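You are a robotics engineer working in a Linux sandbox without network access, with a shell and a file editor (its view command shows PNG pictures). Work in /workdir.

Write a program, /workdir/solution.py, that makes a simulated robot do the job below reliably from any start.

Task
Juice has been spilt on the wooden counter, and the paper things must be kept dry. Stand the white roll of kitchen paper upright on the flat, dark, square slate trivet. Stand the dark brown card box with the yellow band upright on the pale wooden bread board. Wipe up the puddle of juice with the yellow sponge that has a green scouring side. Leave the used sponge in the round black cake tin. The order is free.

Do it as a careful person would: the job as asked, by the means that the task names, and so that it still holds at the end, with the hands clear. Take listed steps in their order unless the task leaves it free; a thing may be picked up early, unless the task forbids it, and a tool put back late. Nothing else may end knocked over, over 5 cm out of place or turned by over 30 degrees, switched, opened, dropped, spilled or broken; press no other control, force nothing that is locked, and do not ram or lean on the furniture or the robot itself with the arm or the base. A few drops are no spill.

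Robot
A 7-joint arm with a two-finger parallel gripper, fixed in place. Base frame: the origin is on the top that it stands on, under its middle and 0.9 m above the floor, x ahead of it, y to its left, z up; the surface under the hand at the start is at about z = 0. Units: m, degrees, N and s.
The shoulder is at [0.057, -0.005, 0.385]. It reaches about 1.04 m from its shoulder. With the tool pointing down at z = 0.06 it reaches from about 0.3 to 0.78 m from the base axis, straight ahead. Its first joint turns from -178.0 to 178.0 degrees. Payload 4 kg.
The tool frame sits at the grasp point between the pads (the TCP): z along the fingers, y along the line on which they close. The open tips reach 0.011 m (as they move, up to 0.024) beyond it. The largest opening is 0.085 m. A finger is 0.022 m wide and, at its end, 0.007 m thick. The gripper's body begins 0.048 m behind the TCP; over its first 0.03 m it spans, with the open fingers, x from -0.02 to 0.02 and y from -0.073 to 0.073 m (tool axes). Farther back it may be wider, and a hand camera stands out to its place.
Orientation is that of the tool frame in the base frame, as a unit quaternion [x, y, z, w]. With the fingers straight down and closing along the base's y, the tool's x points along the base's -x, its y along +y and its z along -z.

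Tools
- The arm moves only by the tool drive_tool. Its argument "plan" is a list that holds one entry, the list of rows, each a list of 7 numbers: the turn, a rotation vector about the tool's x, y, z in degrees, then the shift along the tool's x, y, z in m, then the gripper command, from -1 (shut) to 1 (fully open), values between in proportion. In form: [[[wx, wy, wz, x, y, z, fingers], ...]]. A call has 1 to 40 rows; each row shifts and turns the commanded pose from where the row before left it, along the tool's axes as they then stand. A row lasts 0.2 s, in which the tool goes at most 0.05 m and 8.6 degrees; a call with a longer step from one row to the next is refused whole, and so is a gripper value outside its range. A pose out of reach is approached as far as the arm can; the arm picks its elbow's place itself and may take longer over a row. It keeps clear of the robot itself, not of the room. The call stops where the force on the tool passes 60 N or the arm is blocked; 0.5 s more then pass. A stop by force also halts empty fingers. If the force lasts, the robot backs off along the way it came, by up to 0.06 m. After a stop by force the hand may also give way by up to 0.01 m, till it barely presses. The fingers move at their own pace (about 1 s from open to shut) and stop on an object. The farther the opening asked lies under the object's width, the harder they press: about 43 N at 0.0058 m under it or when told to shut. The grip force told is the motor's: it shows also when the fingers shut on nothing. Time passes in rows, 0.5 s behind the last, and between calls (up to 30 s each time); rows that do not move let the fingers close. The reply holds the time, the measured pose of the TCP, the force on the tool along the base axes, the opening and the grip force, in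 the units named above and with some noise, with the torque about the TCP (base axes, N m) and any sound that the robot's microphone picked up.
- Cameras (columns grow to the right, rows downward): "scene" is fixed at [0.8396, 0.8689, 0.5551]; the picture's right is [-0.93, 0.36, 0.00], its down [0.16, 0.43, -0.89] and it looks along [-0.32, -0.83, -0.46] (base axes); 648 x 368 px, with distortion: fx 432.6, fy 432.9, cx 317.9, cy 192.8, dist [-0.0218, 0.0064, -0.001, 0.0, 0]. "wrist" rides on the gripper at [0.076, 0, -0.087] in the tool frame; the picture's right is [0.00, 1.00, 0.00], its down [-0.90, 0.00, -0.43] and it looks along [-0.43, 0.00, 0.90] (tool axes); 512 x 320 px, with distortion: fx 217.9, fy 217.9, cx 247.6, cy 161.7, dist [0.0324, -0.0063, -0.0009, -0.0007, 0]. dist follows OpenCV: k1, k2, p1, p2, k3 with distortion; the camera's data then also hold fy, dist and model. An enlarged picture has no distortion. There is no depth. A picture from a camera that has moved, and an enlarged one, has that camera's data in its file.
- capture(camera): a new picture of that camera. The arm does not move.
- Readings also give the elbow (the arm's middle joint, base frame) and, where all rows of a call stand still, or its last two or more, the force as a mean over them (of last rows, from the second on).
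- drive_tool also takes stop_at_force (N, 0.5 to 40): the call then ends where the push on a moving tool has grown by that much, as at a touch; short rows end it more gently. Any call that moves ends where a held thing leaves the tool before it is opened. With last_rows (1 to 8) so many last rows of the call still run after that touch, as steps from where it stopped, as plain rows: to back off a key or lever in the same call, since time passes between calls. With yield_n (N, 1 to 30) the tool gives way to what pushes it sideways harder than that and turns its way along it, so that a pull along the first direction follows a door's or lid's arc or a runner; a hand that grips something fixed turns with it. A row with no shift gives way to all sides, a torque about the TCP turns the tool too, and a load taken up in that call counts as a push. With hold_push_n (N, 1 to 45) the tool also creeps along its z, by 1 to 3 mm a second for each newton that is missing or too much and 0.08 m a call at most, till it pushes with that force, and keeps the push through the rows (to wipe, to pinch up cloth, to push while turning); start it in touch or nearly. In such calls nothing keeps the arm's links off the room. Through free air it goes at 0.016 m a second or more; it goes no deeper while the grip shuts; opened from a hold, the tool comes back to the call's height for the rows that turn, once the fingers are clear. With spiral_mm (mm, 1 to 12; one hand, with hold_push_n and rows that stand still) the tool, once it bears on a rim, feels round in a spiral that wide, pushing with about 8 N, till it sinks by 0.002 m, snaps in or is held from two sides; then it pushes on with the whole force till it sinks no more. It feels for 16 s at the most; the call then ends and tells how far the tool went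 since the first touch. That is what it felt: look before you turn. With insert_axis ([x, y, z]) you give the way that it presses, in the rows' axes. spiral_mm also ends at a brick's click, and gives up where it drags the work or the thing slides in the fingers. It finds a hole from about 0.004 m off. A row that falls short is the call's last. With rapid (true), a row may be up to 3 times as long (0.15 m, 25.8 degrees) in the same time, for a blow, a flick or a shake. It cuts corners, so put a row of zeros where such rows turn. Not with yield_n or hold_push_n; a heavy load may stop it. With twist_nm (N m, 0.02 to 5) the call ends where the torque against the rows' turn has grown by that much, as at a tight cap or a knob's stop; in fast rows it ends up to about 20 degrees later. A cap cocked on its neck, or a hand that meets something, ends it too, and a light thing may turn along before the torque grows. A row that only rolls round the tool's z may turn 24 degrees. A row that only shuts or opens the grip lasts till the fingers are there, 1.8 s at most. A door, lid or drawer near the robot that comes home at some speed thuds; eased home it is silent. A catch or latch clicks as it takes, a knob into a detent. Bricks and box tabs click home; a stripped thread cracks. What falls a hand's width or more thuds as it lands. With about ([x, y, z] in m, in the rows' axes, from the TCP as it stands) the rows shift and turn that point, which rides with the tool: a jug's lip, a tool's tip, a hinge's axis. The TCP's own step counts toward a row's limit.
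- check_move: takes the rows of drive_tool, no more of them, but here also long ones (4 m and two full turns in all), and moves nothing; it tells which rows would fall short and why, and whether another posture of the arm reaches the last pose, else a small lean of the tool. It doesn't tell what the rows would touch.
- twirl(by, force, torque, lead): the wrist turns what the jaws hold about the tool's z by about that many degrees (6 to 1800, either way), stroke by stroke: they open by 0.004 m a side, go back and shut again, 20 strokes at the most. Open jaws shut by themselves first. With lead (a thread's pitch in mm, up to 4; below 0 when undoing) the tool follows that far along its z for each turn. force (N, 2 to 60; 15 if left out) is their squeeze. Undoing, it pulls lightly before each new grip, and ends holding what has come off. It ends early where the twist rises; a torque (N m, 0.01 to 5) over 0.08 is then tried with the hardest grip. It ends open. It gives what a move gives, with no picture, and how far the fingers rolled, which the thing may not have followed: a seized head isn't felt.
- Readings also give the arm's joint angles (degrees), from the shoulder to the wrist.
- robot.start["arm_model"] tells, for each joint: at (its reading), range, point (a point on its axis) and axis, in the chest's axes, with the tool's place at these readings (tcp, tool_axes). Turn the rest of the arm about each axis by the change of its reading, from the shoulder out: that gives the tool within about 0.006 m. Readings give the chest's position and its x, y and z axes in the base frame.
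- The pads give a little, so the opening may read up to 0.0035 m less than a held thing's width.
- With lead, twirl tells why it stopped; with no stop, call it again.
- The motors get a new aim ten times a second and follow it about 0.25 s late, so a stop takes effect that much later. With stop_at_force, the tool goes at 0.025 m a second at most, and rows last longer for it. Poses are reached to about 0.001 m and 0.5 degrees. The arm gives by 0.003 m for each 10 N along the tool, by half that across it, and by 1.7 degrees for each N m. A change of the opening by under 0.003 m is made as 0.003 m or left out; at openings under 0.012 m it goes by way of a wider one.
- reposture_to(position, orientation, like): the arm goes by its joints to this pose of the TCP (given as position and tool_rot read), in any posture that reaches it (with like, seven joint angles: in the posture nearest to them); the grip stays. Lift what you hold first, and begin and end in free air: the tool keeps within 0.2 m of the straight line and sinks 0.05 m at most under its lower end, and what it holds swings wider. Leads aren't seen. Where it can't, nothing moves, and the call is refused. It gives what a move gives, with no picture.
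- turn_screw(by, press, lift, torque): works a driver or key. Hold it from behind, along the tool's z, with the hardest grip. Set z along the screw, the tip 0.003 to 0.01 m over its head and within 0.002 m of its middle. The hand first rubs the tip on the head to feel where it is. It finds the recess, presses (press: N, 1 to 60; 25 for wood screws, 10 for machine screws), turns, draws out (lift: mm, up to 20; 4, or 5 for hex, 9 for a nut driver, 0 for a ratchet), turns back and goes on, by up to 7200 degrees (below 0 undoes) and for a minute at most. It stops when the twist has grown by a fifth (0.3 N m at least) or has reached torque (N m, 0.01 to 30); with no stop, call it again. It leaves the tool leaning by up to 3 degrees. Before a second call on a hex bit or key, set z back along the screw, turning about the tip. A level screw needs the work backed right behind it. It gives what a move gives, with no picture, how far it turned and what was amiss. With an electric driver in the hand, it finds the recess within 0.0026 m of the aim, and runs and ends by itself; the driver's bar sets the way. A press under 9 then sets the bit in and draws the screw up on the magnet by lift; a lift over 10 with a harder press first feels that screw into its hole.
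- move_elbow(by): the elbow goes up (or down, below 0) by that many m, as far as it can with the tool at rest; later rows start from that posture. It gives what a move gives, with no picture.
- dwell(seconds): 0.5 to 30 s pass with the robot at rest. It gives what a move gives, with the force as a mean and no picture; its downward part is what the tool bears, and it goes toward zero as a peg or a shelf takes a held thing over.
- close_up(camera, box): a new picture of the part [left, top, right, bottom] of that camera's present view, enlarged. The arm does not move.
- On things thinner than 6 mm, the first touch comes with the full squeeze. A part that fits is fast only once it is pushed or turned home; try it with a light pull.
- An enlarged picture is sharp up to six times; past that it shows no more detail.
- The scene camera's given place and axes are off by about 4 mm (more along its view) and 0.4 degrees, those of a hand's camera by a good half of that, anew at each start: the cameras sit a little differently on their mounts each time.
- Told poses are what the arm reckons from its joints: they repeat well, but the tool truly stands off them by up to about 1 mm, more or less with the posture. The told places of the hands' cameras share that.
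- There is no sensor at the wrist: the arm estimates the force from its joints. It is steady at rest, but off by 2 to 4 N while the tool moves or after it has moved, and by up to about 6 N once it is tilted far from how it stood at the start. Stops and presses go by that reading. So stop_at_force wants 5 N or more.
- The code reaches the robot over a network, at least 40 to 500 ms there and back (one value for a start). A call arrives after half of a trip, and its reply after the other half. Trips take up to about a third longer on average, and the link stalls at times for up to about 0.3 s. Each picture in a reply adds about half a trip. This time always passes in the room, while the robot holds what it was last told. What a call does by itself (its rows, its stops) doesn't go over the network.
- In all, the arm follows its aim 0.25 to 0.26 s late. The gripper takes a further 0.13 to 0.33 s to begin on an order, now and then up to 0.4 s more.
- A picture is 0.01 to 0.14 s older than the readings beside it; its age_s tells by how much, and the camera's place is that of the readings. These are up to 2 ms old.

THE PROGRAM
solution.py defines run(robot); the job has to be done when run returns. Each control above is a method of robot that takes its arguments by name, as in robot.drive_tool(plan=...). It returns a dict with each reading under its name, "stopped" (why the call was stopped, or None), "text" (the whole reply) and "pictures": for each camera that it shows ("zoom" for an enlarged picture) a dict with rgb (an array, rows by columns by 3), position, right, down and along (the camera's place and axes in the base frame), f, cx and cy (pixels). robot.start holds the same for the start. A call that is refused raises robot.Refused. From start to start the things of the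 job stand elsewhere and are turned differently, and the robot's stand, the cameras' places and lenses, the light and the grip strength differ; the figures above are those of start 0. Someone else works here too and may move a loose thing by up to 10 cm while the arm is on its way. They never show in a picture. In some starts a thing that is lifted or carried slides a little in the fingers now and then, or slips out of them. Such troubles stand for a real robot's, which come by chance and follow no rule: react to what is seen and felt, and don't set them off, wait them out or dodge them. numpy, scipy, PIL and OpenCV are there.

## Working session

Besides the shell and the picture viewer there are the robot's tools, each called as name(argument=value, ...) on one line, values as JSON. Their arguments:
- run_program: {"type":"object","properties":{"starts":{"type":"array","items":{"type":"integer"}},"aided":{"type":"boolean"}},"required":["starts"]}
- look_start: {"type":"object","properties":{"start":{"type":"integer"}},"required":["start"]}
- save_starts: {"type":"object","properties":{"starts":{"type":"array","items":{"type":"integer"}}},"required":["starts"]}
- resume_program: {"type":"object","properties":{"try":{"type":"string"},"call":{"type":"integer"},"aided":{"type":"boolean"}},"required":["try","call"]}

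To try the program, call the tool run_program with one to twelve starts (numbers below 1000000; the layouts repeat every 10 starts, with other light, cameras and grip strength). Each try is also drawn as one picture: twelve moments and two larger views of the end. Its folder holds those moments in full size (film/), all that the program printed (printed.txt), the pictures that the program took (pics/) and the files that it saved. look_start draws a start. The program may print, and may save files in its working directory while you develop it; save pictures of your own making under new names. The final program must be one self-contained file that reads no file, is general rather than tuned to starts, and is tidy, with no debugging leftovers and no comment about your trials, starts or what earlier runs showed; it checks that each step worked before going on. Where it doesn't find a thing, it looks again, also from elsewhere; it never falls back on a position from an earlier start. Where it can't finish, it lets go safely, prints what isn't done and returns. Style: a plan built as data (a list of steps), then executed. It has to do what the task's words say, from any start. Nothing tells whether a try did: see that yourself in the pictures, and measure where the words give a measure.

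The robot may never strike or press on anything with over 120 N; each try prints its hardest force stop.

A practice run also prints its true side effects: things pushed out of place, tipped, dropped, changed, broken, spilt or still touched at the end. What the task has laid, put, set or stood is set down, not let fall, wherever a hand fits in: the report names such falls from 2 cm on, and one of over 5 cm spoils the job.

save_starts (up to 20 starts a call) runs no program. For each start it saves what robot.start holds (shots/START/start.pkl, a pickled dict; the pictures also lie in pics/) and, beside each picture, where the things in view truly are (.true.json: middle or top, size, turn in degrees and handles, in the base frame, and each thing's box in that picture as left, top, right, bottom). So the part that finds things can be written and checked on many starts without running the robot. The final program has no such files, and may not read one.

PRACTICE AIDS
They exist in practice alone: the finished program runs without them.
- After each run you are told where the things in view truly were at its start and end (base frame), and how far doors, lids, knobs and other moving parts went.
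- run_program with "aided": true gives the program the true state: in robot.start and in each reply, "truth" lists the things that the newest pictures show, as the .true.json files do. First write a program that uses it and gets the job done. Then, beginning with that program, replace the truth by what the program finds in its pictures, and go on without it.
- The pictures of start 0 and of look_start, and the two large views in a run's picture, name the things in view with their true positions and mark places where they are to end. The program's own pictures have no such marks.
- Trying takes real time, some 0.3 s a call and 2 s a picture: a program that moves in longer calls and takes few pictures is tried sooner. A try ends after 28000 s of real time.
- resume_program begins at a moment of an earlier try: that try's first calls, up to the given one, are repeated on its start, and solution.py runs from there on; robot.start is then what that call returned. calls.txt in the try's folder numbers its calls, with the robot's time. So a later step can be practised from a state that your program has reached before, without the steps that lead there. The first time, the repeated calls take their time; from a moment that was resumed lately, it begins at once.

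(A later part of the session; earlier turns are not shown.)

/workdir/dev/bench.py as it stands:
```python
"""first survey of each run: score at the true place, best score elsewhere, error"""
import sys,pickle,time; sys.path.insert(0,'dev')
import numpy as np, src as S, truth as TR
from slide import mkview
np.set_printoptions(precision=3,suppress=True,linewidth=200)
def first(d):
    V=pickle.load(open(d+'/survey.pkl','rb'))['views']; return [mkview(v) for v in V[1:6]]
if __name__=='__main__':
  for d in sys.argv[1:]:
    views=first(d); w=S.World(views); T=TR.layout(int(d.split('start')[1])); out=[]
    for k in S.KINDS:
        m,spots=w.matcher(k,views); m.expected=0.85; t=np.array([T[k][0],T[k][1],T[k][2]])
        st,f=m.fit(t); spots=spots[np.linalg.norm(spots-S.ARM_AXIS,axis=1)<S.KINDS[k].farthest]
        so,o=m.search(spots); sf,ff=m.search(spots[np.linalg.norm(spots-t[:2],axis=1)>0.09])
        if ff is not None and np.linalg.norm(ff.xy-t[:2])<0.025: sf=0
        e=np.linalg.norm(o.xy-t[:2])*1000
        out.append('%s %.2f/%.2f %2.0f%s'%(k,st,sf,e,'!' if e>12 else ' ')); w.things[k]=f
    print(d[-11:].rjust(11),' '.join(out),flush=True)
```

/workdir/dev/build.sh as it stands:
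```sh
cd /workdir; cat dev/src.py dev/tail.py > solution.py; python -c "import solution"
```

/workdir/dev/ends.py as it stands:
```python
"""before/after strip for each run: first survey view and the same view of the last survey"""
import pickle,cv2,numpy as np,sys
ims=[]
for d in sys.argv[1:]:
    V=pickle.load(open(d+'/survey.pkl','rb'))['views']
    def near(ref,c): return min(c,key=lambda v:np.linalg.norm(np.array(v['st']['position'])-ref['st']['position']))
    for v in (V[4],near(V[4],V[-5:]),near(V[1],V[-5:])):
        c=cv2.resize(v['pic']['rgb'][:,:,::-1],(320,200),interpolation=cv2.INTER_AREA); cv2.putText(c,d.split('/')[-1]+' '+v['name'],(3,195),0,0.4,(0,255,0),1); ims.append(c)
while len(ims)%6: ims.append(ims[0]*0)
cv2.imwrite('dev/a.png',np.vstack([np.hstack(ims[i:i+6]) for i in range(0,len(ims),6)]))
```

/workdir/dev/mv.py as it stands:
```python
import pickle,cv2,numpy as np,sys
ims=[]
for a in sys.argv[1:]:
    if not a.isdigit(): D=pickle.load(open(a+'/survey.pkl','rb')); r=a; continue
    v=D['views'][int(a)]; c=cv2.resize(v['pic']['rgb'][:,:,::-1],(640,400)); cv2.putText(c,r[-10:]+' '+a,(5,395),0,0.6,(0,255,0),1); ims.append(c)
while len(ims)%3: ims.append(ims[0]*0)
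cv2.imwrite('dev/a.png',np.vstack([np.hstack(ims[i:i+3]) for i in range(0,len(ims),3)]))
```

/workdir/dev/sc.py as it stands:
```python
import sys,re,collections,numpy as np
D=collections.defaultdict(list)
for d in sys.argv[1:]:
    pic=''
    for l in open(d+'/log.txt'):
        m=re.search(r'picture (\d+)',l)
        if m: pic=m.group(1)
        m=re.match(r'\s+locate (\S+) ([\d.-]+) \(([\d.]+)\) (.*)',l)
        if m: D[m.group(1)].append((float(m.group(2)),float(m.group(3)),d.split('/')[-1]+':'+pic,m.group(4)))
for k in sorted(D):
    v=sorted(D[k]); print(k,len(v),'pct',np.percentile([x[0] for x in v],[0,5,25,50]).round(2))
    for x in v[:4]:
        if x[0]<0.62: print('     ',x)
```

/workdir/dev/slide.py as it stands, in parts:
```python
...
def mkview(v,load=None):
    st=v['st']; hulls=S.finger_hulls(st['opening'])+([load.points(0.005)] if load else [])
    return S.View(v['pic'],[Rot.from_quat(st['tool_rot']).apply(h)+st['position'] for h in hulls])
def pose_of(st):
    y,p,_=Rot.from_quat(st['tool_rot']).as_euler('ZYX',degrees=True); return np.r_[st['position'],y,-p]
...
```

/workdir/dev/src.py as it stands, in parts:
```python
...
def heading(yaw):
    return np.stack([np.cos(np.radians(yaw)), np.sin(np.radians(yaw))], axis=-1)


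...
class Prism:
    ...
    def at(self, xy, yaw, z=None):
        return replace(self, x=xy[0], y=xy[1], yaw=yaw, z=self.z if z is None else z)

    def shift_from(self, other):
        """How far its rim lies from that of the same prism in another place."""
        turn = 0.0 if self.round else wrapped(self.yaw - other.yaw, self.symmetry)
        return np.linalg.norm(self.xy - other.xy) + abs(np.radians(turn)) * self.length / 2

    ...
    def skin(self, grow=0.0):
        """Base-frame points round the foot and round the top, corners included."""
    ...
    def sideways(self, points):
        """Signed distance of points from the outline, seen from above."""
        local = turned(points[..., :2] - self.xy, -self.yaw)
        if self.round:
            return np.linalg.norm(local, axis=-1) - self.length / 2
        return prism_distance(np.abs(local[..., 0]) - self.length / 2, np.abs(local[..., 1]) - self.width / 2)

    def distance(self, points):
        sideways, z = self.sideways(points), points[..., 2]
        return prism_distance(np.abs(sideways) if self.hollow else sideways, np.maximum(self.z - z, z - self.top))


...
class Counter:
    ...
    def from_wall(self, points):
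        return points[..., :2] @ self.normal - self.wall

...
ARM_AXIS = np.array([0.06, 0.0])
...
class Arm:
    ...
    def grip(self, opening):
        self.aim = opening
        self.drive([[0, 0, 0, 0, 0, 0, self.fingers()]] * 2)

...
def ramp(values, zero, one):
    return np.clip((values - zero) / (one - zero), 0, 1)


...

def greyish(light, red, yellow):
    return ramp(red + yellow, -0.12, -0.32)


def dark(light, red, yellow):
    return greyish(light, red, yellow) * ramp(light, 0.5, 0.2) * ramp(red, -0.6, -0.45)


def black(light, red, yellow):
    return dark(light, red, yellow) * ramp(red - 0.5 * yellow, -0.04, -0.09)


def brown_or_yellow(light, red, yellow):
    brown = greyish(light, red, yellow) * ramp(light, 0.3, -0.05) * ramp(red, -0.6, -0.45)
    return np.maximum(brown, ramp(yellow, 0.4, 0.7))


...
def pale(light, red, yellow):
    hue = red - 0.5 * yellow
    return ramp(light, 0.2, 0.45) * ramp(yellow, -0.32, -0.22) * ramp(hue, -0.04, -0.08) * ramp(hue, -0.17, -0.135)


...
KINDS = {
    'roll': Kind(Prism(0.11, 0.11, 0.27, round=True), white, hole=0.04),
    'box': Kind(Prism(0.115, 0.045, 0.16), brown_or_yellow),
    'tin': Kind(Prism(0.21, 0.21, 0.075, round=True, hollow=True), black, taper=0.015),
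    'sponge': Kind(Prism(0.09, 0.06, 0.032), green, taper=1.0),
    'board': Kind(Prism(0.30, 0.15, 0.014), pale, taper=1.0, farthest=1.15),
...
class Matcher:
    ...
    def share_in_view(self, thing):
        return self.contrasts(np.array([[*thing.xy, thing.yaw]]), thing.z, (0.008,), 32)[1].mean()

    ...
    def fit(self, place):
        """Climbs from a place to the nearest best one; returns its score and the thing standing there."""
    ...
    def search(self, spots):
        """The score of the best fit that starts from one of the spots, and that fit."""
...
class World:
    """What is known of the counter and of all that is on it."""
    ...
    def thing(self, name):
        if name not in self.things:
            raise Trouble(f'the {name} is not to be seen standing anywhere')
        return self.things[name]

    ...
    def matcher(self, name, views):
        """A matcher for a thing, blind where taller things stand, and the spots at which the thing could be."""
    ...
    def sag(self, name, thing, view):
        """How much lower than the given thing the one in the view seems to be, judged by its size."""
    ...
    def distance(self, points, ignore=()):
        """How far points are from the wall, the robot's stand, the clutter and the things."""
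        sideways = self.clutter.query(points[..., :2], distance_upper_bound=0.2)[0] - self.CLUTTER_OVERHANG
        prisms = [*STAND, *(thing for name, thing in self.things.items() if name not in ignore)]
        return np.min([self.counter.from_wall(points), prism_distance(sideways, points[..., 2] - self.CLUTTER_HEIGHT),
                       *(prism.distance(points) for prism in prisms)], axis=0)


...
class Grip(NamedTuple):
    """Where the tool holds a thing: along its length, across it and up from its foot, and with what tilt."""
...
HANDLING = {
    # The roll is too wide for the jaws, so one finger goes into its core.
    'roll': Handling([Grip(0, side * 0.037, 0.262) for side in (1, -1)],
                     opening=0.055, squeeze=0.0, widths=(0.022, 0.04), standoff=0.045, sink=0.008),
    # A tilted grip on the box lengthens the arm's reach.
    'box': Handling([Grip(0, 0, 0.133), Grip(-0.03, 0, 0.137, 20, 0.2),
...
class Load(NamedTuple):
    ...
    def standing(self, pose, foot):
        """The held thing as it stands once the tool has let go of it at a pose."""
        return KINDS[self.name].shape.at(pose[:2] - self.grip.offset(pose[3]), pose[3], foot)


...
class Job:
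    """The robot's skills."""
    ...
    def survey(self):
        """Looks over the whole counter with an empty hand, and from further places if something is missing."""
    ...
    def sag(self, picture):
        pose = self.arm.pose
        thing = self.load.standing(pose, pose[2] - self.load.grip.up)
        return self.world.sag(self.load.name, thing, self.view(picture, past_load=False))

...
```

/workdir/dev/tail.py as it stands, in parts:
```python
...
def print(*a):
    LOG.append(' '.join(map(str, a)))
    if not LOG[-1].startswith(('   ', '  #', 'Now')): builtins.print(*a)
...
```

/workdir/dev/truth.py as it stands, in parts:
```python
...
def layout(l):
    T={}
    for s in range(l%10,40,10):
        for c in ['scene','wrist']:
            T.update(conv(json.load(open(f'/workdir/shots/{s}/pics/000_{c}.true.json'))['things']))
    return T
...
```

```bash
cd /workdir; python dev/ends.py runs/016_start5?; python dev/bench.py runs/016_start5?; python dev/sc.py runs/016_start5?
```

```text
016_start50 roll 1.00/0.19  3  box 0.91/0.45  4  tin 0.74/0.19  5  sponge 1.00/0.02  5  board 0.85/0.41  2  trivet 0.97/0.31  4 
016_start51 roll 0.95/0.21  4  box 0.85/0.43  3  tin 0.99/0.15  4  sponge 1.00/0.00  3  board 0.90/0.43  4  trivet 1.00/0.38  3 
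016_start52 roll 0.99/0.19  1  box 0.99/0.47  2  tin 0.82/0.11  2  sponge 1.00/0.00  2  board 1.00/0.00  3  trivet 1.00/0.35  4 
016_start53 roll 0.99/0.20  1  box 0.98/0.44  3  tin 0.95/0.21  5  sponge 1.00/0.00  4  board 0.94/0.45  1  trivet 0.83/0.35  2 
016_start54 roll 1.00/0.16  3  box 0.87/0.45  4  tin 0.83/0.18  5  sponge 1.00/0.00  4  board 0.95/0.53  3  trivet 1.00/0.28  5 
016_start55 roll 0.99/0.20  4  box 0.86/0.43  4  tin 0.79/0.12  3  sponge 1.00/0.00  3  board 0.87/0.48  4  trivet 0.87/0.32  5 
016_start56 roll 1.00/0.19  4  box 0.99/0.43  4  tin 0.77/0.16  3  sponge 1.00/0.00  5  board 0.94/0.49  5  trivet 1.00/0.28  5 
016_start57 roll 0.98/0.20  3  box 0.87/0.39  5  tin 0.78/0.14  3  sponge 1.00/0.00  4  board 0.91/0.50  4  trivet 0.95/0.28  6 
016_start58 roll 0.97/0.20  1  box 0.97/0.42  1  tin 0.77/0.23  2  sponge 0.84/0.00  1  board 0.85/0.38  2  trivet 1.00/0.29  2 
016_start59 roll 1.00/0.19  3  box 0.69/0.41  3  tin 0.96/0.20  2  sponge 1.00/0.00  3  board 1.00/0.45  4  trivet 1.00/0.29  3 
board 46 pct [0.78 0.83 0.86 0.9 ]
board? 54 pct [0.51 0.74 0.88 0.98]
      (0.51, 0.38, '016_start50:20', '[  0.776   0.164   0.    168.625]')
box 46 pct [0.62 0.64 0.72 0.86]
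box? 44 pct [0.39 0.56 0.85 0.96]
      (0.39, 0.38, '016_start51:6', '[ 0.459 -0.127  0.    92.989]')
      (0.5, 0.38, '016_start59:7', '[  0.512  -0.252   0.    131.395]')
      (0.56, 0.59, '016_start51:7', '[ 0.459 -0.125  0.    90.897]')
      (0.57, 0.72, '016_start55:8', '[  0.567   0.156   0.    165.879]')
box?? 7 pct [0.57 0.61 0.71 0.73]
      (0.57, 0.72, '016_start55:8', '[  0.567   0.157   0.    165.281]')
roll 46 pct [0.72 0.75 0.76 0.78]
roll? 10 pct [0.96 0.96 0.99 0.99]
sponge 46 pct [0.85 0.98 1.   1.  ]
sponge? 35 pct [0.73 0.95 1.   1.  ]
tin 46 pct [0.68 0.73 0.77 0.8 ]
tin? 79 pct [0.49 0.69 0.84 0.92]
      (0.49, 0.56, '016_start53:45', '[ 0.267 -0.191  0.     0.   ]')
tin?? 3 pct [0.47 0.5  0.6  0.73]
      (0.47, 0.56, '016_start53:45', '[ 0.268 -0.19   0.     0.   ]')
trivet 46 pct [0.83 0.88 0.95 0.99]
trivet? 81 pct [0.1  0.4  0.85 0.98]
      (0.1, 0.31, '016_start58:45', '[ 0.558  0.317  0.    42.45 ]')
      (0.3, 0.47, '016_start50:35', '[ 0.514 -0.173  0.     0.067]')
      (0.38, 0.53, '016_start56:35', '[ 0.637 -0.213  0.     4.044]')
      (0.39, 0.25, '016_start56:14', '[ 0.636 -0.212  0.     2.022]')
trivet?? 7 pct [0.23 0.24 0.27 0.46]
      (0.23, 0.47, '016_start50:35', '[ 0.395 -0.188  0.    54.944]')
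      (0.26, 0.31, '016_start58:45', '[ 0.515  0.242  0.    42.811]')
      (0.28, 0.53, '016_start56:35', '[ 0.567 -0.216  0.     0.   ]')
      (0.46, 0.56, '016_start54:36', '[ 0.508 -0.168  0.    -1.483]')
```

View /workdir/dev/a.png

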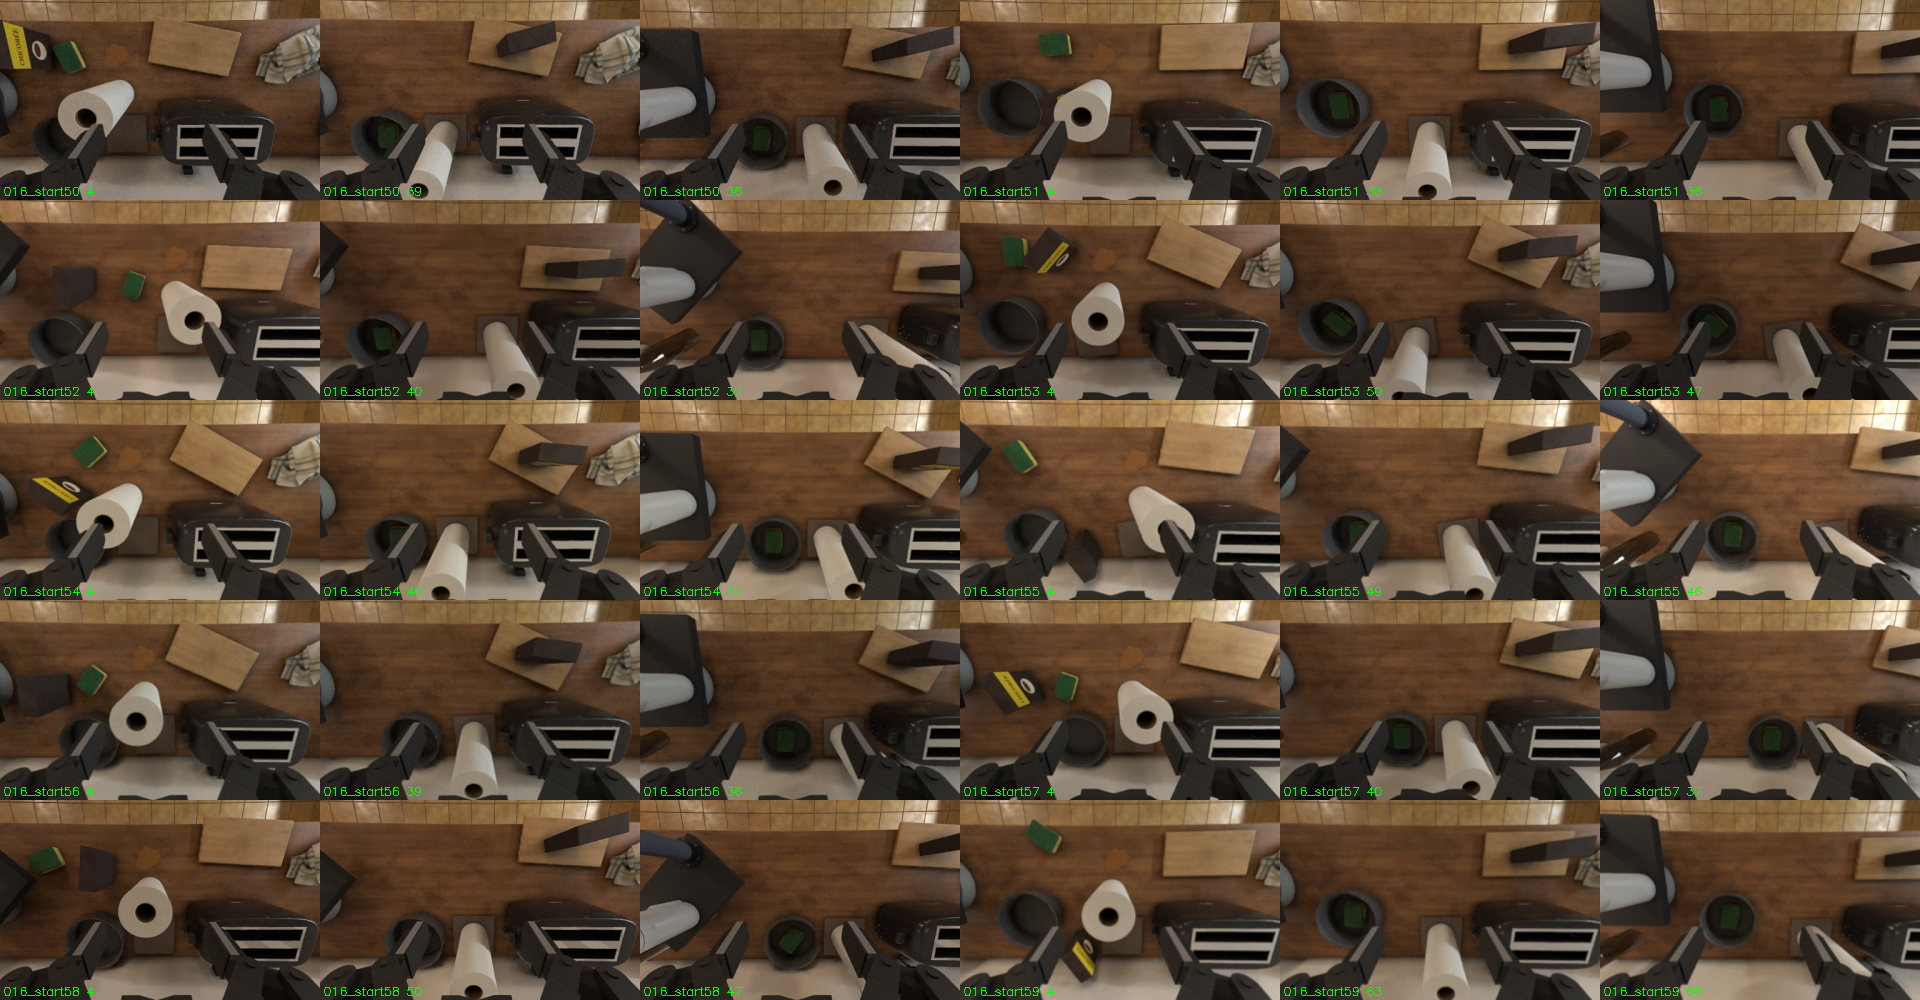

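```bash
cd /workdir; grep -n "sag\|Trouble\|touch\|Now\|stopped" runs/016_start59/log.txt | cut -c1-190 | sed -n 3,50p
```

```text
46:    touch [ 0.631 -0.216  0.271 84.894 -0.324]
75:Now: stand the box on the bread board
102:    sag 0.002 [72 73 70 69 75 73 68 61 57 58 51 46 47 43 46 45 45 41 39 33 32 31 26 27 28 27 26 21 20 20 20]
105:    sag 0.0 [59 72 79 81 74 68 70 63 59 56 49 40 40 39 36 39 42 41 40 33 33 31 29 28 25 24 20 20 19 19 19]
111:    sag 0.01 [65 70 67 71 70 70 71 74 74 64 51 45 40 38 37 37 39 41 40 35 35 33 29 28 23 21 21 17 18 18 19]
116:    sag 0.002 [47 55 57 63 77 75 65 56 57 59 55 50 50 49 50 48 41 39 34 30 29 29 26 20 19 16 15 16 17 17 16]
121:  #59 drive t=127 [0.55, -0.0498, 0.1334] [0.8, 44.4, 10.8, 96.8, -12.0, 40.0, 10.4] F [0.0, -0.9, -1.7] op 0.0439 33.7 stopped in row 9: the force on the tool changed by as much as was 
122:    touch [ 0.55  -0.05   0.133 -5.845 -0.12 ]
160:    sag 0.006 [45 47 51 55 63 81 93 82 76 66 53 50 51 36 34 37 36 33 34 36 34 31 32 32 31 27 29 29 26 21 15]
163:    sag 0.006 [39 47 53 57 67 80 93 80 76 65 52 48 44 32 35 36 35 32 35 36 34 31 32 33 31 28 29 28 26 21 16]
167:    sag 0.046000000000000006 [13 14 16 17 18 20 20 21 21 23 28 27 26 26 27 28 27 26 31 31 30 36 45 51 56 67 78 73 55 48 42]
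168:  Trouble: the box has slid in the fingers
170:    touch [ 0.626 -0.032  0.172 -2.772 34.913]
197:Now: stand the box on the bread board
210:    sag 0.006 [49 49 49 56 65 77 84 73 69 57 47 43 38 39 34 35 33 32 35 34 31 30 31 30 27 28 29 26 23 18 13]
213:    sag 0.04 [15 16 16 18 22 24 25 23 26 27 27 25 28 28 30 27 32 32 35 42 51 63 72 85 73 70 48 45 37 43 41]
214:  Trouble: the box has slid in the fingers
215:  #110 drive t=229 [0.6102, -0.0263, 0.1679] [-11.2, 39.3, -11.8, 120.9, -24.3, -16.8, 26.8] F [0.8, -0.1, -1.4] op 0.0439 32.8 stopped in row 2: the force on the tool changed by as much
216:    touch [ 0.61  -0.026  0.168 -3.1   35.531]
243:Now: wipe up the juice with the sponge
259:  #137 drive t=292 [0.5893, 0.0825, 0.0317] [1.4, 59.9, -12.3, 87.0, 18.5, 34.9, 60.5] F [1.8, -0.9, 3.7] op 0.0465 7.1 stopped in row 11: the force on the tool changed by as much as was
260:    touch [ 0.589  0.083  0.032 83.677  0.256]
275:Now: leave the sponge in the cake tin
290:  #152 drive t=339 [0.3325, -0.1238, 0.0351] [-22.5, 49.4, 2.7, 134.4, 26.5, -4.4, 78.5] F [1.0, 0.0, 2.9] op 0.0465 6.6 stopped in row 26: the force on the tool changed by as much as wa
291:    touch [ 0.333 -0.124  0.035 80.668 -0.162]
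318:Now: stand the box on the bread board
331:    sag 0.006 [49 54 55 54 66 74 84 72 66 56 43 42 44 35 31 34 35 33 31 33 34 32 29 31 31 27 28 28 26 23 18]
334:    sag 0.008 [47 47 51 51 61 68 71 76 64 56 44 39 40 40 35 32 35 36 34 32 34 35 33 29 31 31 29 26 27 26 24]
338:    sag 0.006 [55 51 48 51 63 76 83 79 62 54 47 42 41 33 32 34 34 32 32 34 33 31 30 31 31 27 26 27 26 22 18]
343:    sag 0.008 [50 55 56 59 63 71 86 91 72 64 50 48 45 45 34 32 29 32 33 32 29 32 31 29 26 28 26 24 19 14 10]
347:  #183 drive t=409 [0.9313, 0.1003, 0.1508] [7.5, 72.8, 3.8, 36.8, -5.2, 35.3, 2.6] F [0.9, 0.0, -1.1] op 0.0439 33.6 stopped in row 9: the force on the tool changed by as much as was as
348:    touch [ 0.931  0.1    0.151  6.952 35.331]
```

```bash
cd /workdir; cat > dev/moved.py <<'E'
"""things seen away from their start place before they were first taken"""
import sys,re; sys.path.insert(0,'dev')
import numpy as np, truth as TR
for d in sys.argv[1:]:
    T=TR.layout(int(d.split('start')[1])); done=set(); cur=None; out=[]
    for l in open(d+'/log.txt'):
        if l.startswith('Now'): cur='roll' if 'roll' in l else 'box' if 'box' in l else 'sponge'
        m=re.search(r' op ([\d.]+) ([\d.]+)',l)
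        if m and cur and float(m[2])>3: done.add(cur)
        m=re.match(r'\s+locate (\w+)(\?*) ([\d.]+) \(([\d.]+)\) \[(.*)\]',l)
        if m and m[1] not in done and float(m[3])>.6:
            p=np.array(m[5].split(),float); e=np.linalg.norm(p[:2]-T[m[1]][:2])
            if e>.018: out.append('%s%s %s %.0fmm'%(m[1],m[2],m[3],e*1000))
    if out: print(d,out)
E
python dev/moved.py runs/015_* runs/016_*; ls runs | sed 's/_.*//' | uniq -c | tr '\n' ' '
```

```text
runs/015_start41 ['box?? 0.70 60mm', 'tin? 0.70 18mm']
runs/015_start45 ['box?? 0.74 58mm', 'box?? 0.68 59mm']
runs/015_start49 ['box?? 0.70 93mm']
runs/016_start51 ['box?? 0.70 62mm']
      1 002       5 003       1 004       1 005       1 006       1 007       1 008       1 009       1 011       9 012       6 013       8 014      10 015      10 016 
```

```bash
cd /workdir; grep -n -B4 -A8 "box?? 0.70" runs/016_start51/log.txt | cut -c1-170; grep -n -B3 -A5 "box?? 0.74\|box?? 0.68" runs/015_start45/log.txt | cut -c1-170; python dev/mv.py runs/016_start51 6 7 8 runs/015_start45 7 8 9
```

```text
36-    choose 178 0.06254565942449494 [ 0.657 -0.274  0.315 79.537  0.   ] Grip(along=0, across=-0.037, up=0.262, tilt=0.0, cost=np.float64(0.06254565942449494)) [[ 0.613
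37-  #21 drive t=52 [0.634, -0.1812, 0.2933] [-13.3, 45.3, 9.7, 59.3, -7.1, 76.3, 106.5] F [-1.8, -0.6, -0.5] op 0.0288 34.1  
38-  #22 picture 7 []
39-    locate box? 0.56 (0.59) [ 0.459 -0.125  0.    90.897]
40:    locate box?? 0.70 (0.59) [  0.423  -0.08    0.    167.473]
41-    locate trivet? 1.00 (0.28) [ 0.622 -0.267  0.     0.   ]
42-  #23 drive t=58 [0.6573, -0.2743, 0.2945] [-21.7, 54.2, 10.0, 40.8, -8.2, 85.1, 107.7] F [1.3, 1.0, -0.7] op 0.0288 33.4  
43-  #24 picture 8 []
44-    locate box? 1.00 (0.41) [ 0.459 -0.126  0.    90.797]
45-    locate trivet? 0.99 (0.56) [ 0.622 -0.267  0.     0.   ]
46-  #25 drive t=61 [0.658, -0.2736, 0.2738] [-21.7, 55.3, 9.7, 42.4, -8.1, 82.9, 107.7] F [-0.6, -0.7, 1.0] op 0.0288 33.8 stopped in row 8: the force on the tool change
47-    touch [ 0.658 -0.274  0.274 79.45   0.161]
48-  #26 drive t=63 [0.658, -0.2735, 0.2737] [-21.6, 55.3, 9.7, 42.4, -8.1, 82.9, 107.7] F [-0.8, -1.0, 1.1] op 0.0388 0.0  
25-  #16 picture 6 []
26-    locate roll? 0.98 (0.86) [0.591 0.438 0.    0.   ]
27-    locate box? 0.73 (0.41) [  0.569   0.147   0.    175.281]
28:    locate box?? 0.74 (0.41) [ 0.531  0.114  0.    85.516]
29-    locate tin? 0.55 (0.66) [0.396 0.059 0.    0.   ]
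30-    locate tin?? 0.56 (0.66) [0.396 0.059 0.    0.   ]
31-    locate board? 0.91 (0.44) [ 0.6    0.719  0.    37.976]
32-  #17 drive t=38 [0.5647, 0.4116, 0.3069] [43.4, 53.1, 13.3, 41.2, -10.5, 86.3, 100.3] F [-0.6, 0.6, 0.3] op 0.0551 0.0  
33-  #18 drive t=40 [0.5653, 0.4112, 0.2615] [43.3, 54.7, 12.5, 46.1, -10.4, 80.2, 100.7] F [-0.2, 0.7, -0.2] op 0.0551 0.1  
--
37-  #21 drive t=48 [0.618, 0.3552, 0.295] [36.4, 55.3, 13.3, 38.6, -10.7, 86.5, 97.5] F [-1.1, 1.6, -2.4] op 0.0307 25.3  
38-  #22 picture 7 []
39-    locate box? 0.63 (0.62) [  0.566   0.144   0.    160.334]
40:    locate box?? 0.68 (0.62) [ 0.524  0.121  0.    75.182]
41-    locate tin? 0.74 (0.50) [0.404 0.059 0.    0.   ]
42-    locate tin?? 0.58 (0.50) [0.401 0.061 0.    0.   ]
43-    choose 90 0.22408350670371763 [  0.672   0.299   0.315 116.068   0.   ] Grip(along=0, across=0.037, up=0.262, tilt=0.0, cost=np.float64(0.22408350670371763)) [[  0
44-  #23 drive t=52 [0.6715, 0.2986, 0.2929] [28.7, 61.1, 13.8, 26.5, -12.2, 93.4, 93.6] F [0.3, 1.2, -1.3] op 0.0307 25.9  
45-  #24 picture 8 []
```

View /workdir/dev/a.png

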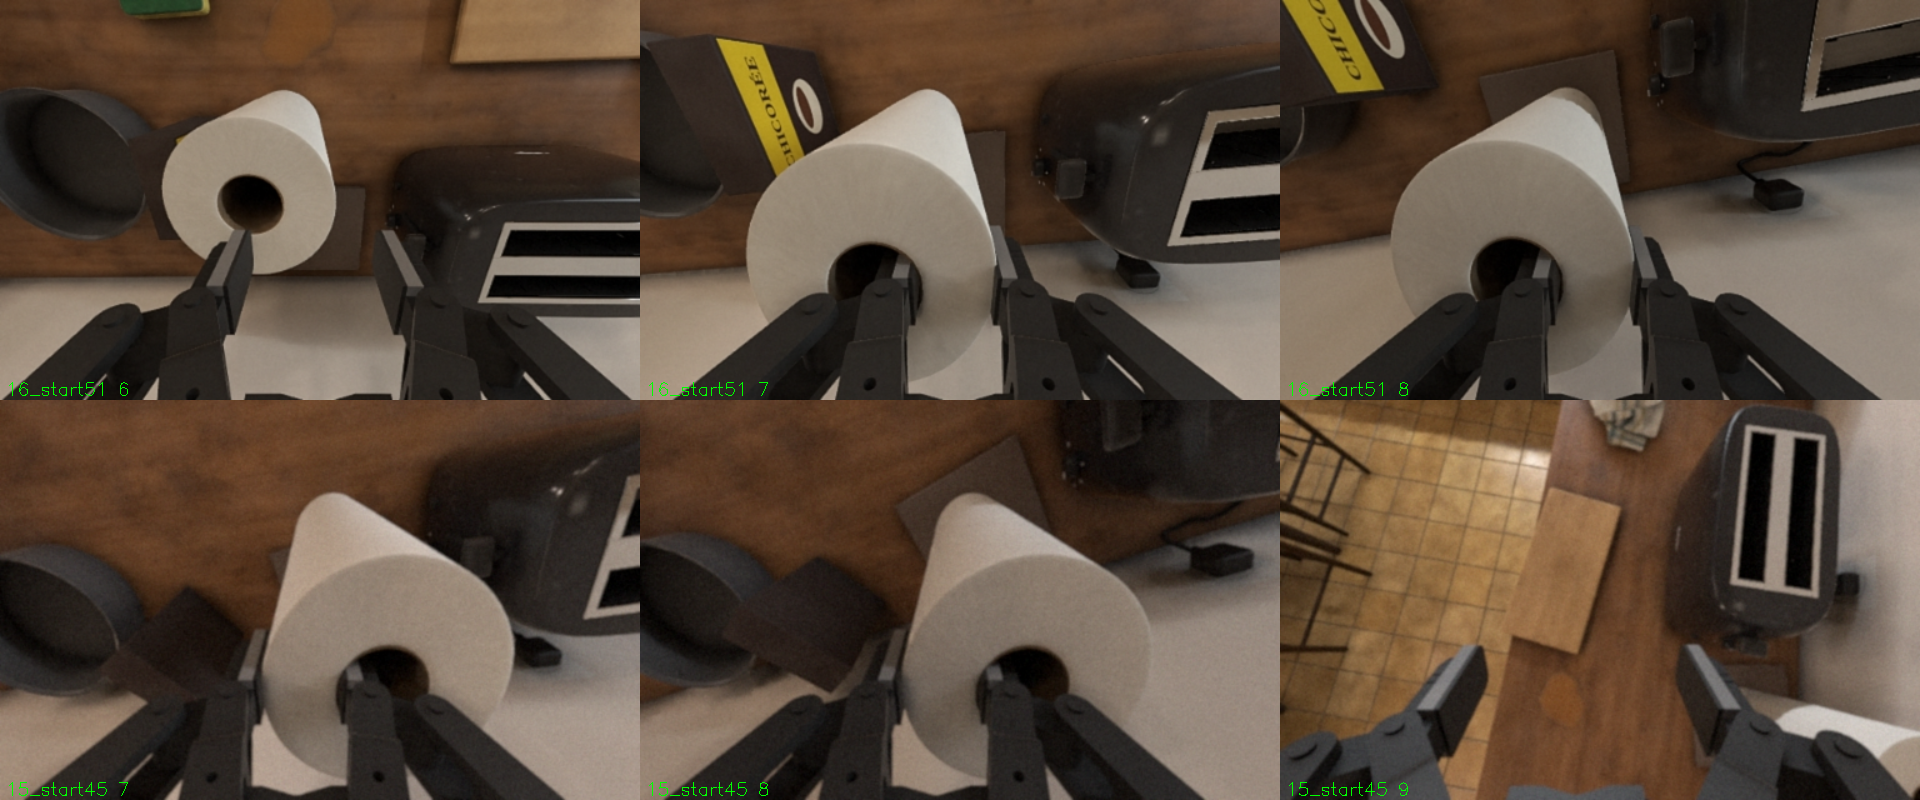

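```bash
cd /workdir; sed -n 1,14p dev/slide.py | cut -c1-250; cat > /tmp/bb3.py <<'E'
import sys,glob,pickle; sys.path.insert(0,'dev')
import numpy as np, src as S, truth as TR, cv2
from slide import mkview
from src import ramp
h=lambda r,y:r-.5*y
V=[S.brown_or_yellow,
  lambda l,r,y: np.maximum(S.greyish(l,r,y)*ramp(l,.3,-.05)*ramp(h(r,y),-.12,-.07),ramp(y,.4,.7)),
  lambda l,r,y: np.maximum(S.greyish(l,r,y)*ramp(l,.2,-.1)*ramp(h(r,y),-.13,-.085),ramp(y,.4,.7))]
runs=sorted(glob.glob('runs/015_*'))+sorted(glob.glob('runs/016_*'))
for d in runs[int(sys.argv[1])::2]:
    R=pickle.load(open(d+'/survey.pkl','rb'))['views']; w=S.World([mkview(v) for v in R[1:6]]); T=TR.layout(int(d.split('start')[1]))
    for i,v in enumerate(R):
        if v['load'] and v['load'][0]=='box': break
        if i<6 or (not v['load'] and v['st']['position'][2]>0.385): continue
        view=mkview(v); w.things={n:S.KINDS[n].shape.at(T[n][:2],T[n][2]) for n in S.KINDS}
        if v['load']: del w.things['roll']
        elif i>7: w.things['roll']=w.things['roll'].at(T['trivet'][:2],0,.008)
        out=''
        for t in V:
            S.KINDS['box']=S.KINDS['box']._replace(tint=t); m,spots=w.matcher('box',[view]); last=w.things['box']
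            share=m.expected=m.share_in_view(last)
            if share<.25: break
            st,f=m.fit(np.r_[last.xy,last.yaw]); m.expected=max(.6,share); r=np.linalg.norm(spots-last.xy,axis=1)
            sf,ff=m.search(spots[(r<.13)&(r>.04)])
            if ff is not None and ff.shift_from(f)<0.02: sf=0
            out+='  %.2f/%.2f %2.0f'%(st,sf,1000*f.shift_from(last))
        if out: print(d[-7:],'%2d'%i,'%.2f'%share,'L' if v['load'] else ' ',out,flush=True)
E
python /tmp/bb3.py 0 > /tmp/o0 & python /tmp/bb3.py 1 > /tmp/o1; wait; sort /tmp/o0 /tmp/o1
```

```text
import sys,pickle,glob,time; sys.path.insert(0,'dev')
import numpy as np, src as S, truth as TR
from scipy.spatial.transform import Rotation as Rot
np.set_printoptions(precision=3,suppress=True,linewidth=200)
def mkview(v,load=None):
    st=v['st']; hulls=S.finger_hulls(st['opening'])+([load.points(0.005)] if load else [])
    return S.View(v['pic'],[Rot.from_quat(st['tool_rot']).apply(h)+st['position'] for h in hulls])
def pose_of(st):
    y,p,_=Rot.from_quat(st['tool_rot']).as_euler('ZYX',degrees=True); return np.r_[st['position'],y,-p]
def wood_of(V):
    return S.World([mkview(v) for v in V[1:6]]).wood
if __name__=='__main__':
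  for d in sys.argv[1:]:
    R=pickle.load(open(d+'/survey.pkl','rb')); V=R['views']; wood=wood_of(V)
start40  6 0.31     1.00/0.83  9  1.00/0.83  9  1.00/0.83  9
start40 14 1.00     1.00/0.00  0  1.00/0.00  0  1.00/0.00  1
start41 12 1.00     0.24/0.46 14  0.40/0.52 10  0.36/0.47 10
start41 13 0.97 L   0.52/0.49  8  0.77/0.00  6  0.71/0.47  6
start41 14 0.44 L   0.93/0.62  7  0.93/0.60  5  0.93/0.61  6
start41 20 1.00     1.00/0.00  4  1.00/0.00  4  1.00/0.00  5
start42  6 0.53     0.96/0.83  2  0.83/0.76  2  0.92/0.82  2
start42  7 0.38 L   1.00/0.83  2  0.65/0.74  8  0.79/0.79  8
start42  8 0.41 L   0.97/0.50  2  0.69/0.41  4  0.83/0.00  3
start42 14 1.00     0.81/0.00  2  0.81/0.00  2  0.63/0.00  2
start43  6 0.38     0.89/0.71  3  0.92/0.69  4  0.90/0.69  4
start43 14 1.00     0.98/0.00  3  0.95/0.00  3  0.95/0.00  3
start44  6 0.59     1.00/0.69  3  1.00/0.69  3  1.00/0.69  3
start44  7 0.41 L   0.89/0.68  6  0.85/0.65  6  0.84/0.67  7
start44 14 1.00     0.96/0.00  3  0.96/0.00  3  0.92/0.00  3
start45  6 0.38     0.79/0.74 18  0.77/0.72 20  0.78/0.74 20
start45  7 0.62 L   0.64/0.68 19  0.74/0.49 21  0.75/0.76 21
start45  8 0.75 L   0.56/0.52  6  0.71/0.48  6  0.63/0.47  7
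start45 14 1.00     0.86/0.00  6  0.95/0.00  5  0.95/0.00  5
start46  6 0.50     1.00/0.81  6  0.90/0.81  7  0.97/0.81  7
start46  7 0.34 L   0.90/0.60  9  0.87/0.48  9  0.89/0.51  9
start46 14 1.00     0.98/0.00  3  0.98/0.00  3  0.95/0.00  3
start47  6 0.50     0.92/0.72  5  0.92/0.70  5  0.92/0.72  5
start47  7 0.41 L   0.93/0.65  7  0.91/0.61  7  0.93/0.65  6
start47  8 0.28 L   0.94/0.51  4  0.81/0.50  5  0.88/0.49  5
start47 14 1.00     0.91/0.00  2  0.96/0.00  2  0.94/0.00  2
start48  6 0.81     1.00/0.00  3  0.95/0.00  3  0.98/0.00  3
start48 14 1.00     0.81/0.00  2  0.85/0.00  2  0.68/0.00  2
start49  6 0.41     0.84/0.56  6  0.78/0.37  8  0.84/0.37  6
start49  7 0.47 L   0.51/0.70  7  0.51/0.70  9  0.54/0.70  8
start49  8 0.94 L   0.82/0.46  2  0.83/0.60  3  0.82/0.59  3
start49  9 0.94 L   0.84/0.00  3  0.86/0.50  3  0.84/0.00  3
start49 15 1.00     0.70/0.33  1  0.83/0.00  1  0.81/0.00  1
start50  6 0.31     0.99/0.81 12  0.97/0.76 10  0.97/0.78 10
start50 14 1.00     1.00/0.00  2  1.00/0.00  2  1.00/0.00  2
start51  6 0.25     0.20/0.49 20  0.64/0.49  5  0.49/0.48  5
start51  7 1.00 L   0.58/0.47  7  0.87/0.49  6  0.81/0.39  6
start51  8 0.44 L   0.93/0.62  6  0.93/0.61  6  0.93/0.62  6
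start51 14 1.00     1.00/0.00  2  1.00/0.00  2  1.00/0.00  2
start52  6 0.56     0.96/0.83  3  0.88/0.78  3  0.96/0.83  3
start52  7 0.38 L   1.00/0.83  2  0.83/0.80  5  0.91/0.83  2
start52  8 0.44 L   0.97/0.00  1  0.60/0.35  2  0.81/0.00  1
start52 14 1.00     0.99/0.00  1  0.99/0.00  1  0.94/0.00  1
start53  6 0.38     0.88/0.68  3  0.92/0.68  4  0.92/0.68  5
start53 14 1.00     0.97/0.00  3  0.95/0.00  3  0.94/0.00  3
start54  6 0.66     1.00/0.00  5  1.00/0.00  5  1.00/0.00  5
start54  7 0.47 L   0.81/0.87  7  0.79/0.73  6  0.80/0.73  7
start54 14 1.00     0.95/0.00  2  0.95/0.00  2  0.96/0.00  2
start55  6 0.41     0.87/0.82 10  0.91/0.82 10  0.89/0.82 10
start55  7 0.59 L   0.73/0.68  6  0.79/0.68  7  0.77/0.69  7
start55  8 0.72 L   0.57/0.54  5  0.82/0.00  4  0.81/0.53  3
start55 14 1.00     0.87/0.00  4  0.94/0.00  4  0.93/0.00  4
start56  6 0.50     1.00/0.79 11  0.74/0.66 11  0.85/0.71 11
start56  7 0.34 L   0.88/0.59 11  0.68/0.45 20  0.87/0.51 10
start56 14 1.00     0.85/0.00  3  0.85/0.00  3  0.70/0.00  3
start57  6 0.50     0.96/0.78  8  0.96/0.77  8  0.96/0.78  8
start57  7 0.44 L   0.92/0.65  8  0.91/0.65  8  0.92/0.65  8
start57  8 0.28 L   0.95/0.59 16  0.96/0.58 13  0.96/0.59 13
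start57 14 1.00     1.00/0.00  2  1.00/0.00  2  1.00/0.00  2
start58  6 0.81     0.95/0.00  2  0.92/0.00  2  0.95/0.00  2
start58 14 1.00     0.83/0.00  2  0.89/0.00  2  0.79/0.00  2
start59  6 0.50     0.76/0.42  9  0.67/0.43  8  0.62/0.42  9
start59  7 0.50 L   0.44/0.69 23  0.34/0.69 26  0.34/0.69 24
start59  8 0.94 L   0.77/0.48  4  0.79/0.56  3  0.78/0.46  3
start59 14 1.00     0.78/0.00  3  0.85/0.00  3  0.87/0.00  3
```

```bash
cd /workdir; cat > /tmp/sg.py <<'E'
import sys,glob,pickle; sys.path.insert(0,'dev')
import numpy as np, src as S, truth as TR, cv2
from slide import mkview,pose_of
from src import ramp
h=lambda r,y:r-.5*y
V=[S.brown_or_yellow,
  lambda l,r,y: np.maximum(S.greyish(l,r,y)*ramp(l,.3,-.05)*ramp(h(r,y),-.12,-.07),ramp(y,.4,.7))]
runs=sorted(glob.glob('runs/015_*'))+sorted(glob.glob('runs/016_*'))
last=[0]
def dbg(*a):
    if a[0]=='sag': last[0]=a[2].max()
S.debug=dbg
for d in runs[int(sys.argv[1])::2]:
    R=pickle.load(open(d+'/survey.pkl','rb'))['views']; w=S.World([mkview(v) for v in R[1:6]])
    for t in V:
      out=''; S.KINDS['box']=S.KINDS['box']._replace(tint=t); prev=-9
      for i,v in enumerate(R):
        if not(v['load'] and v['load'][0]=='box'): continue
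        L=S.Load('box',S.Grip(*v['load'][1])); p=pose_of(v['st'])
        if i!=prev+1: out+=' |t%d'%L.grip.tilt
        prev=i; out+=' %.0f(%d)'%(1000*w.sag('box',L.standing(p,p[2]-L.grip.up),mkview(v)),last[0]//10)
      print(d[-7:],V.index(t),out,flush=True)
E
python /tmp/sg.py 0 > /tmp/o0 & python /tmp/sg.py 1 > /tmp/o1; wait; sort /tmp/o0 /tmp/o1
```

```text
start40 0  |t20 0(8) 2(9) 4(8) 2(9) 2(8) 2(9) 2(9)
start40 1  |t20 2(8) 2(8) 2(8) 2(9) 2(8) 2(9) 2(9)
start41 0  |t35 0(9) 0(9) 2(7) 0(6) 2(8) 2(8)
start41 1  |t35 0(9) 0(9) 2(7) 0(6) 2(8) 2(7)
start42 0  |t35 6(6) 12(5) 10(8) 10(8) 8(6) 8(5) 16(7)
start42 1  |t35 6(6) 12(5) 10(8) 10(8) 8(6) 8(5) 16(5)
start43 0  |t0 4(8) 4(8) 4(9) 4(7) |t35 4(8) 4(8) 38(4) |t35 2(8) 4(8) 2(7) 2(8) 4(8)
start43 1  |t0 4(8) 4(8) 4(9) 4(7) |t35 4(8) 4(8) 38(4) |t35 2(8) 4(7) 2(7) 2(8) 4(8)
start44 0  |t20 8(6) 8(8) 8(8) 8(9) 8(9) 8(9) 8(9) 8(8)
start44 1  |t20 8(6) 8(8) 8(8) 8(9) 8(9) 8(9) 8(9) 8(8)
start45 0  |t0 6(9) 4(9) 6(8) 6(9) 6(9) |t35 6(8) 6(8) -6(5) 4(8) 6(9) 6(9)
start45 1  |t0 6(9) 4(9) 6(8) 6(8) 6(8) |t35 6(8) 6(8) -6(5) 4(7) 6(8) 6(7)
start46 0  |t20 8(7) 8(8) 8(9) 8(9) 8(9) 10(9) 10(9)
start46 1  |t20 8(7) 8(8) 8(9) 8(9) 8(9) 10(9) 10(9)
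start47 0  |t0 6(8) 6(9) 6(8) 8(6) 8(8) |t48 6(7) 6(7) 4(7) 6(6) 6(7) 6(7)
start47 1  |t0 8(8) 8(9) 6(8) 6(7) 6(8) |t48 6(7) 8(6) 4(6) 8(5) 6(6) 6(6)
start48 0  |t0 2(6) 38(6) |t0 2(6) 2(4) 0(5) 28(8) |t48 0(7) -2(7) 2(6) 2(6) 28(3)
start48 1  |t0 2(6) 38(6) |t0 2(6) 2(4) 0(5) 28(8) |t48 2(6) 0(7) 2(6) 2(6) 28(3)
start49 0  |t0 6(7) 2(8) -2(7) 4(7) 6(7) |t35 4(8) 6(8) 4(7) 4(8) 6(8) 6(8)
start49 1  |t0 -4(7) 2(8) -4(7) 4(7) 6(6) |t35 4(8) 6(8) 4(7) 4(7) 6(8) 6(7)
start50 0  |t20 2(9) 4(9) 4(8) 4(8) 4(9) 4(9) 4(9)
start50 1  |t20 2(9) 4(8) 4(9) 4(8) 4(8) 4(8) 4(8)
start51 0  |t35 -2(9) -2(7) 0(8) 0(5) 0(7) 0(8)
start51 1  |t35 0(9) -2(7) 0(8) -2(5) 0(6) 0(7)
start52 0  |t35 6(8) 8(7) 12(8) 10(9) 10(9) 10(7) 8(6) 14(8)
start52 1  |t35 6(8) 8(7) 12(8) 10(9) 10(8) 10(7) 8(6) 14(7)
start53 0  |t0 6(9) 6(9) 10(7) 10(6) |t35 6(8) 8(8) 6(8) 6(5) 6(9) 8(7)
start53 1  |t0 6(9) 6(9) 10(7) 10(6) |t35 6(8) 8(8) 6(8) 6(5) 6(8) 10(7)
start54 0  |t20 2(9) 4(9) 2(9) 2(9) 2(9) 2(9) 2(9) 4(9)
start54 1  |t20 2(9) 4(9) 4(9) 2(9) 2(9) 2(9) 2(9) 4(9)
start55 0  |t20 6(8) 6(7) 6(8) |t35 4(7) 4(7) 2(6) 2(7) 4(8) 4(9)
start55 1  |t20 6(8) 6(8) 6(8) |t35 4(7) 4(7) 4(6) 2(7) 4(7) 4(7)
start56 0  |t20 4(8) 4(8) 4(9) 4(9) 4(9) 4(9) 4(9)
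start56 1  |t20 4(8) 4(7) 4(9) 4(9) 4(9) 4(9) 4(9)
start57 0  |t35 6(8) 6(9) 8(9) 6(8) 6(7) 8(8) 8(8) 8(8)
start57 1  |t35 6(8) 6(9) 8(8) 6(8) 8(7) 8(7) 8(8) 10(7)
start58 0  |t0 2(6) 4(5) 2(4) 4(6) |t35 2(8) 2(8) 2(8) 2(8) 2(8) 4(9)
start58 1  |t0 2(6) 4(5) 2(5) 4(6) |t35 2(8) 2(8) 2(8) 2(8) 2(8) 4(8)
start59 0  |t0 2(7) 0(8) 8(7) 2(7) 4(7) |t35 6(9) 6(9) 46(7) |t35 6(8) 40(8) |t35 6(8) 6(7) 6(8) 8(9) 6(8)
start59 1  |t0 2(7) 0(8) 2(7) 4(8) 4(7) |t35 6(9) 6(9) 46(7) |t35 6(8) 40(8) |t35 6(8) 8(7) 6(7) 8(8) 6(7)
```

```bash
cd /workdir; python - <<'E'
s=open('dev/src.py').read()
def rep(a,b):
    global s
    assert s.count(a)==1,(s.count(a),a); s=s.replace(a,b)
rep('''def greyish(light, red, yellow):
    return ramp(red + yellow, -0.12, -0.32)
''','''# Tints: how much a colour, taken relative to that of the counter's wood, is like that of a thing.

def warmth(red, yellow):
    return red - 0.5 * yellow


def greyish(red, yellow):
    return ramp(red + yellow, -0.12, -0.32)
''')
rep("greyish(light, red, yellow) * ramp(light, 0.5, 0.2)","greyish(red, yellow) * ramp(light, 0.5, 0.2)")
rep("ramp(red - 0.5 * yellow, -0.04, -0.09)","ramp(warmth(red, yellow), -0.04, -0.09)")
rep("greyish(light, red, yellow) * ramp(light, 0.3, -0.05) * ramp(red, -0.6, -0.45)","greyish(red, yellow) * ramp(light, 0.3, -0.05) * ramp(warmth(red, yellow), -0.12, -0.07)")
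rep('''    hue = red - 0.5 * yellow
    return ramp(light, 0.2, 0.45) * ramp(yellow, -0.32, -0.22) * ramp(hue, -0.04, -0.08) * ramp(hue, -0.17, -0.135)
''','''    hue = ramp(warmth(red, yellow), -0.04, -0.08) * ramp(warmth(red, yellow), -0.17, -0.135)
    return hue * ramp(light, 0.2, 0.45) * ramp(yellow, -0.32, -0.22)
''')
open('dev/src.py','w').write(s)
E
cat > dev/inject.py <<'E'

# ======== development only: false beliefs stand in for things that have been moved
RNG = None; SHIFTED = set()
def shift(job, name, lo=0.04, hi=0.1):
    global RNG
    RNG = RNG or np.random.default_rng(int(job.arm.robot.start['pictures']['wrist']['rgb'].sum()))
    w = job.world
    if name in SHIFTED or name not in w.things: return
    SHIFTED.add(name); t = w.things[name]
    for _ in range(200):
        d = RNG.uniform(lo, hi); c = t.at(t.xy + heading(RNG.uniform(0, 360)) * d, t.yaw + RNG.uniform(-20, 20)); P = c.skin()
        if (w.distance(P, (name,)).min() > .01 and w.counter.from_wall(P).max() < .56 and (not len(w.juice) or c.sideways(w.juice).min() > 0.01)
                and all(c.sideways(o.skin()).min() > .01 for m, o in w.things.items() if m != name)
                and 0.27 < np.linalg.norm(c.xy - ARM_AXIS) < max(np.linalg.norm(t.xy - ARM_AXIS), 0.62)):
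            w.things[name] = c; print('shift', name, (c.xy - t.xy).round(3)); return
_pick, _place, _look = Job.pick, Job.place, Job.look
def pick(self, name, task):
    if MODE == 'early': shift(self, name)
    return _pick(self, name, task)
def place(self, task, support=None):
    if support and MODE == 'early': shift(self, support)
    return _place(self, task, support)
def look(self, view, target=None):
    r = _look(self, view, target)
    if MODE == 'late' and r and target in HANDLING: shift(self, target, 0.02, 0.1)
    return r
Job.pick, Job.place, Job.look = pick, place, look
E
(cat dev/src.py dev/tail.py dev/inject.py; echo "MODE='early'") > solution.py; python -c "import solution"
```

```text
(no output)
```

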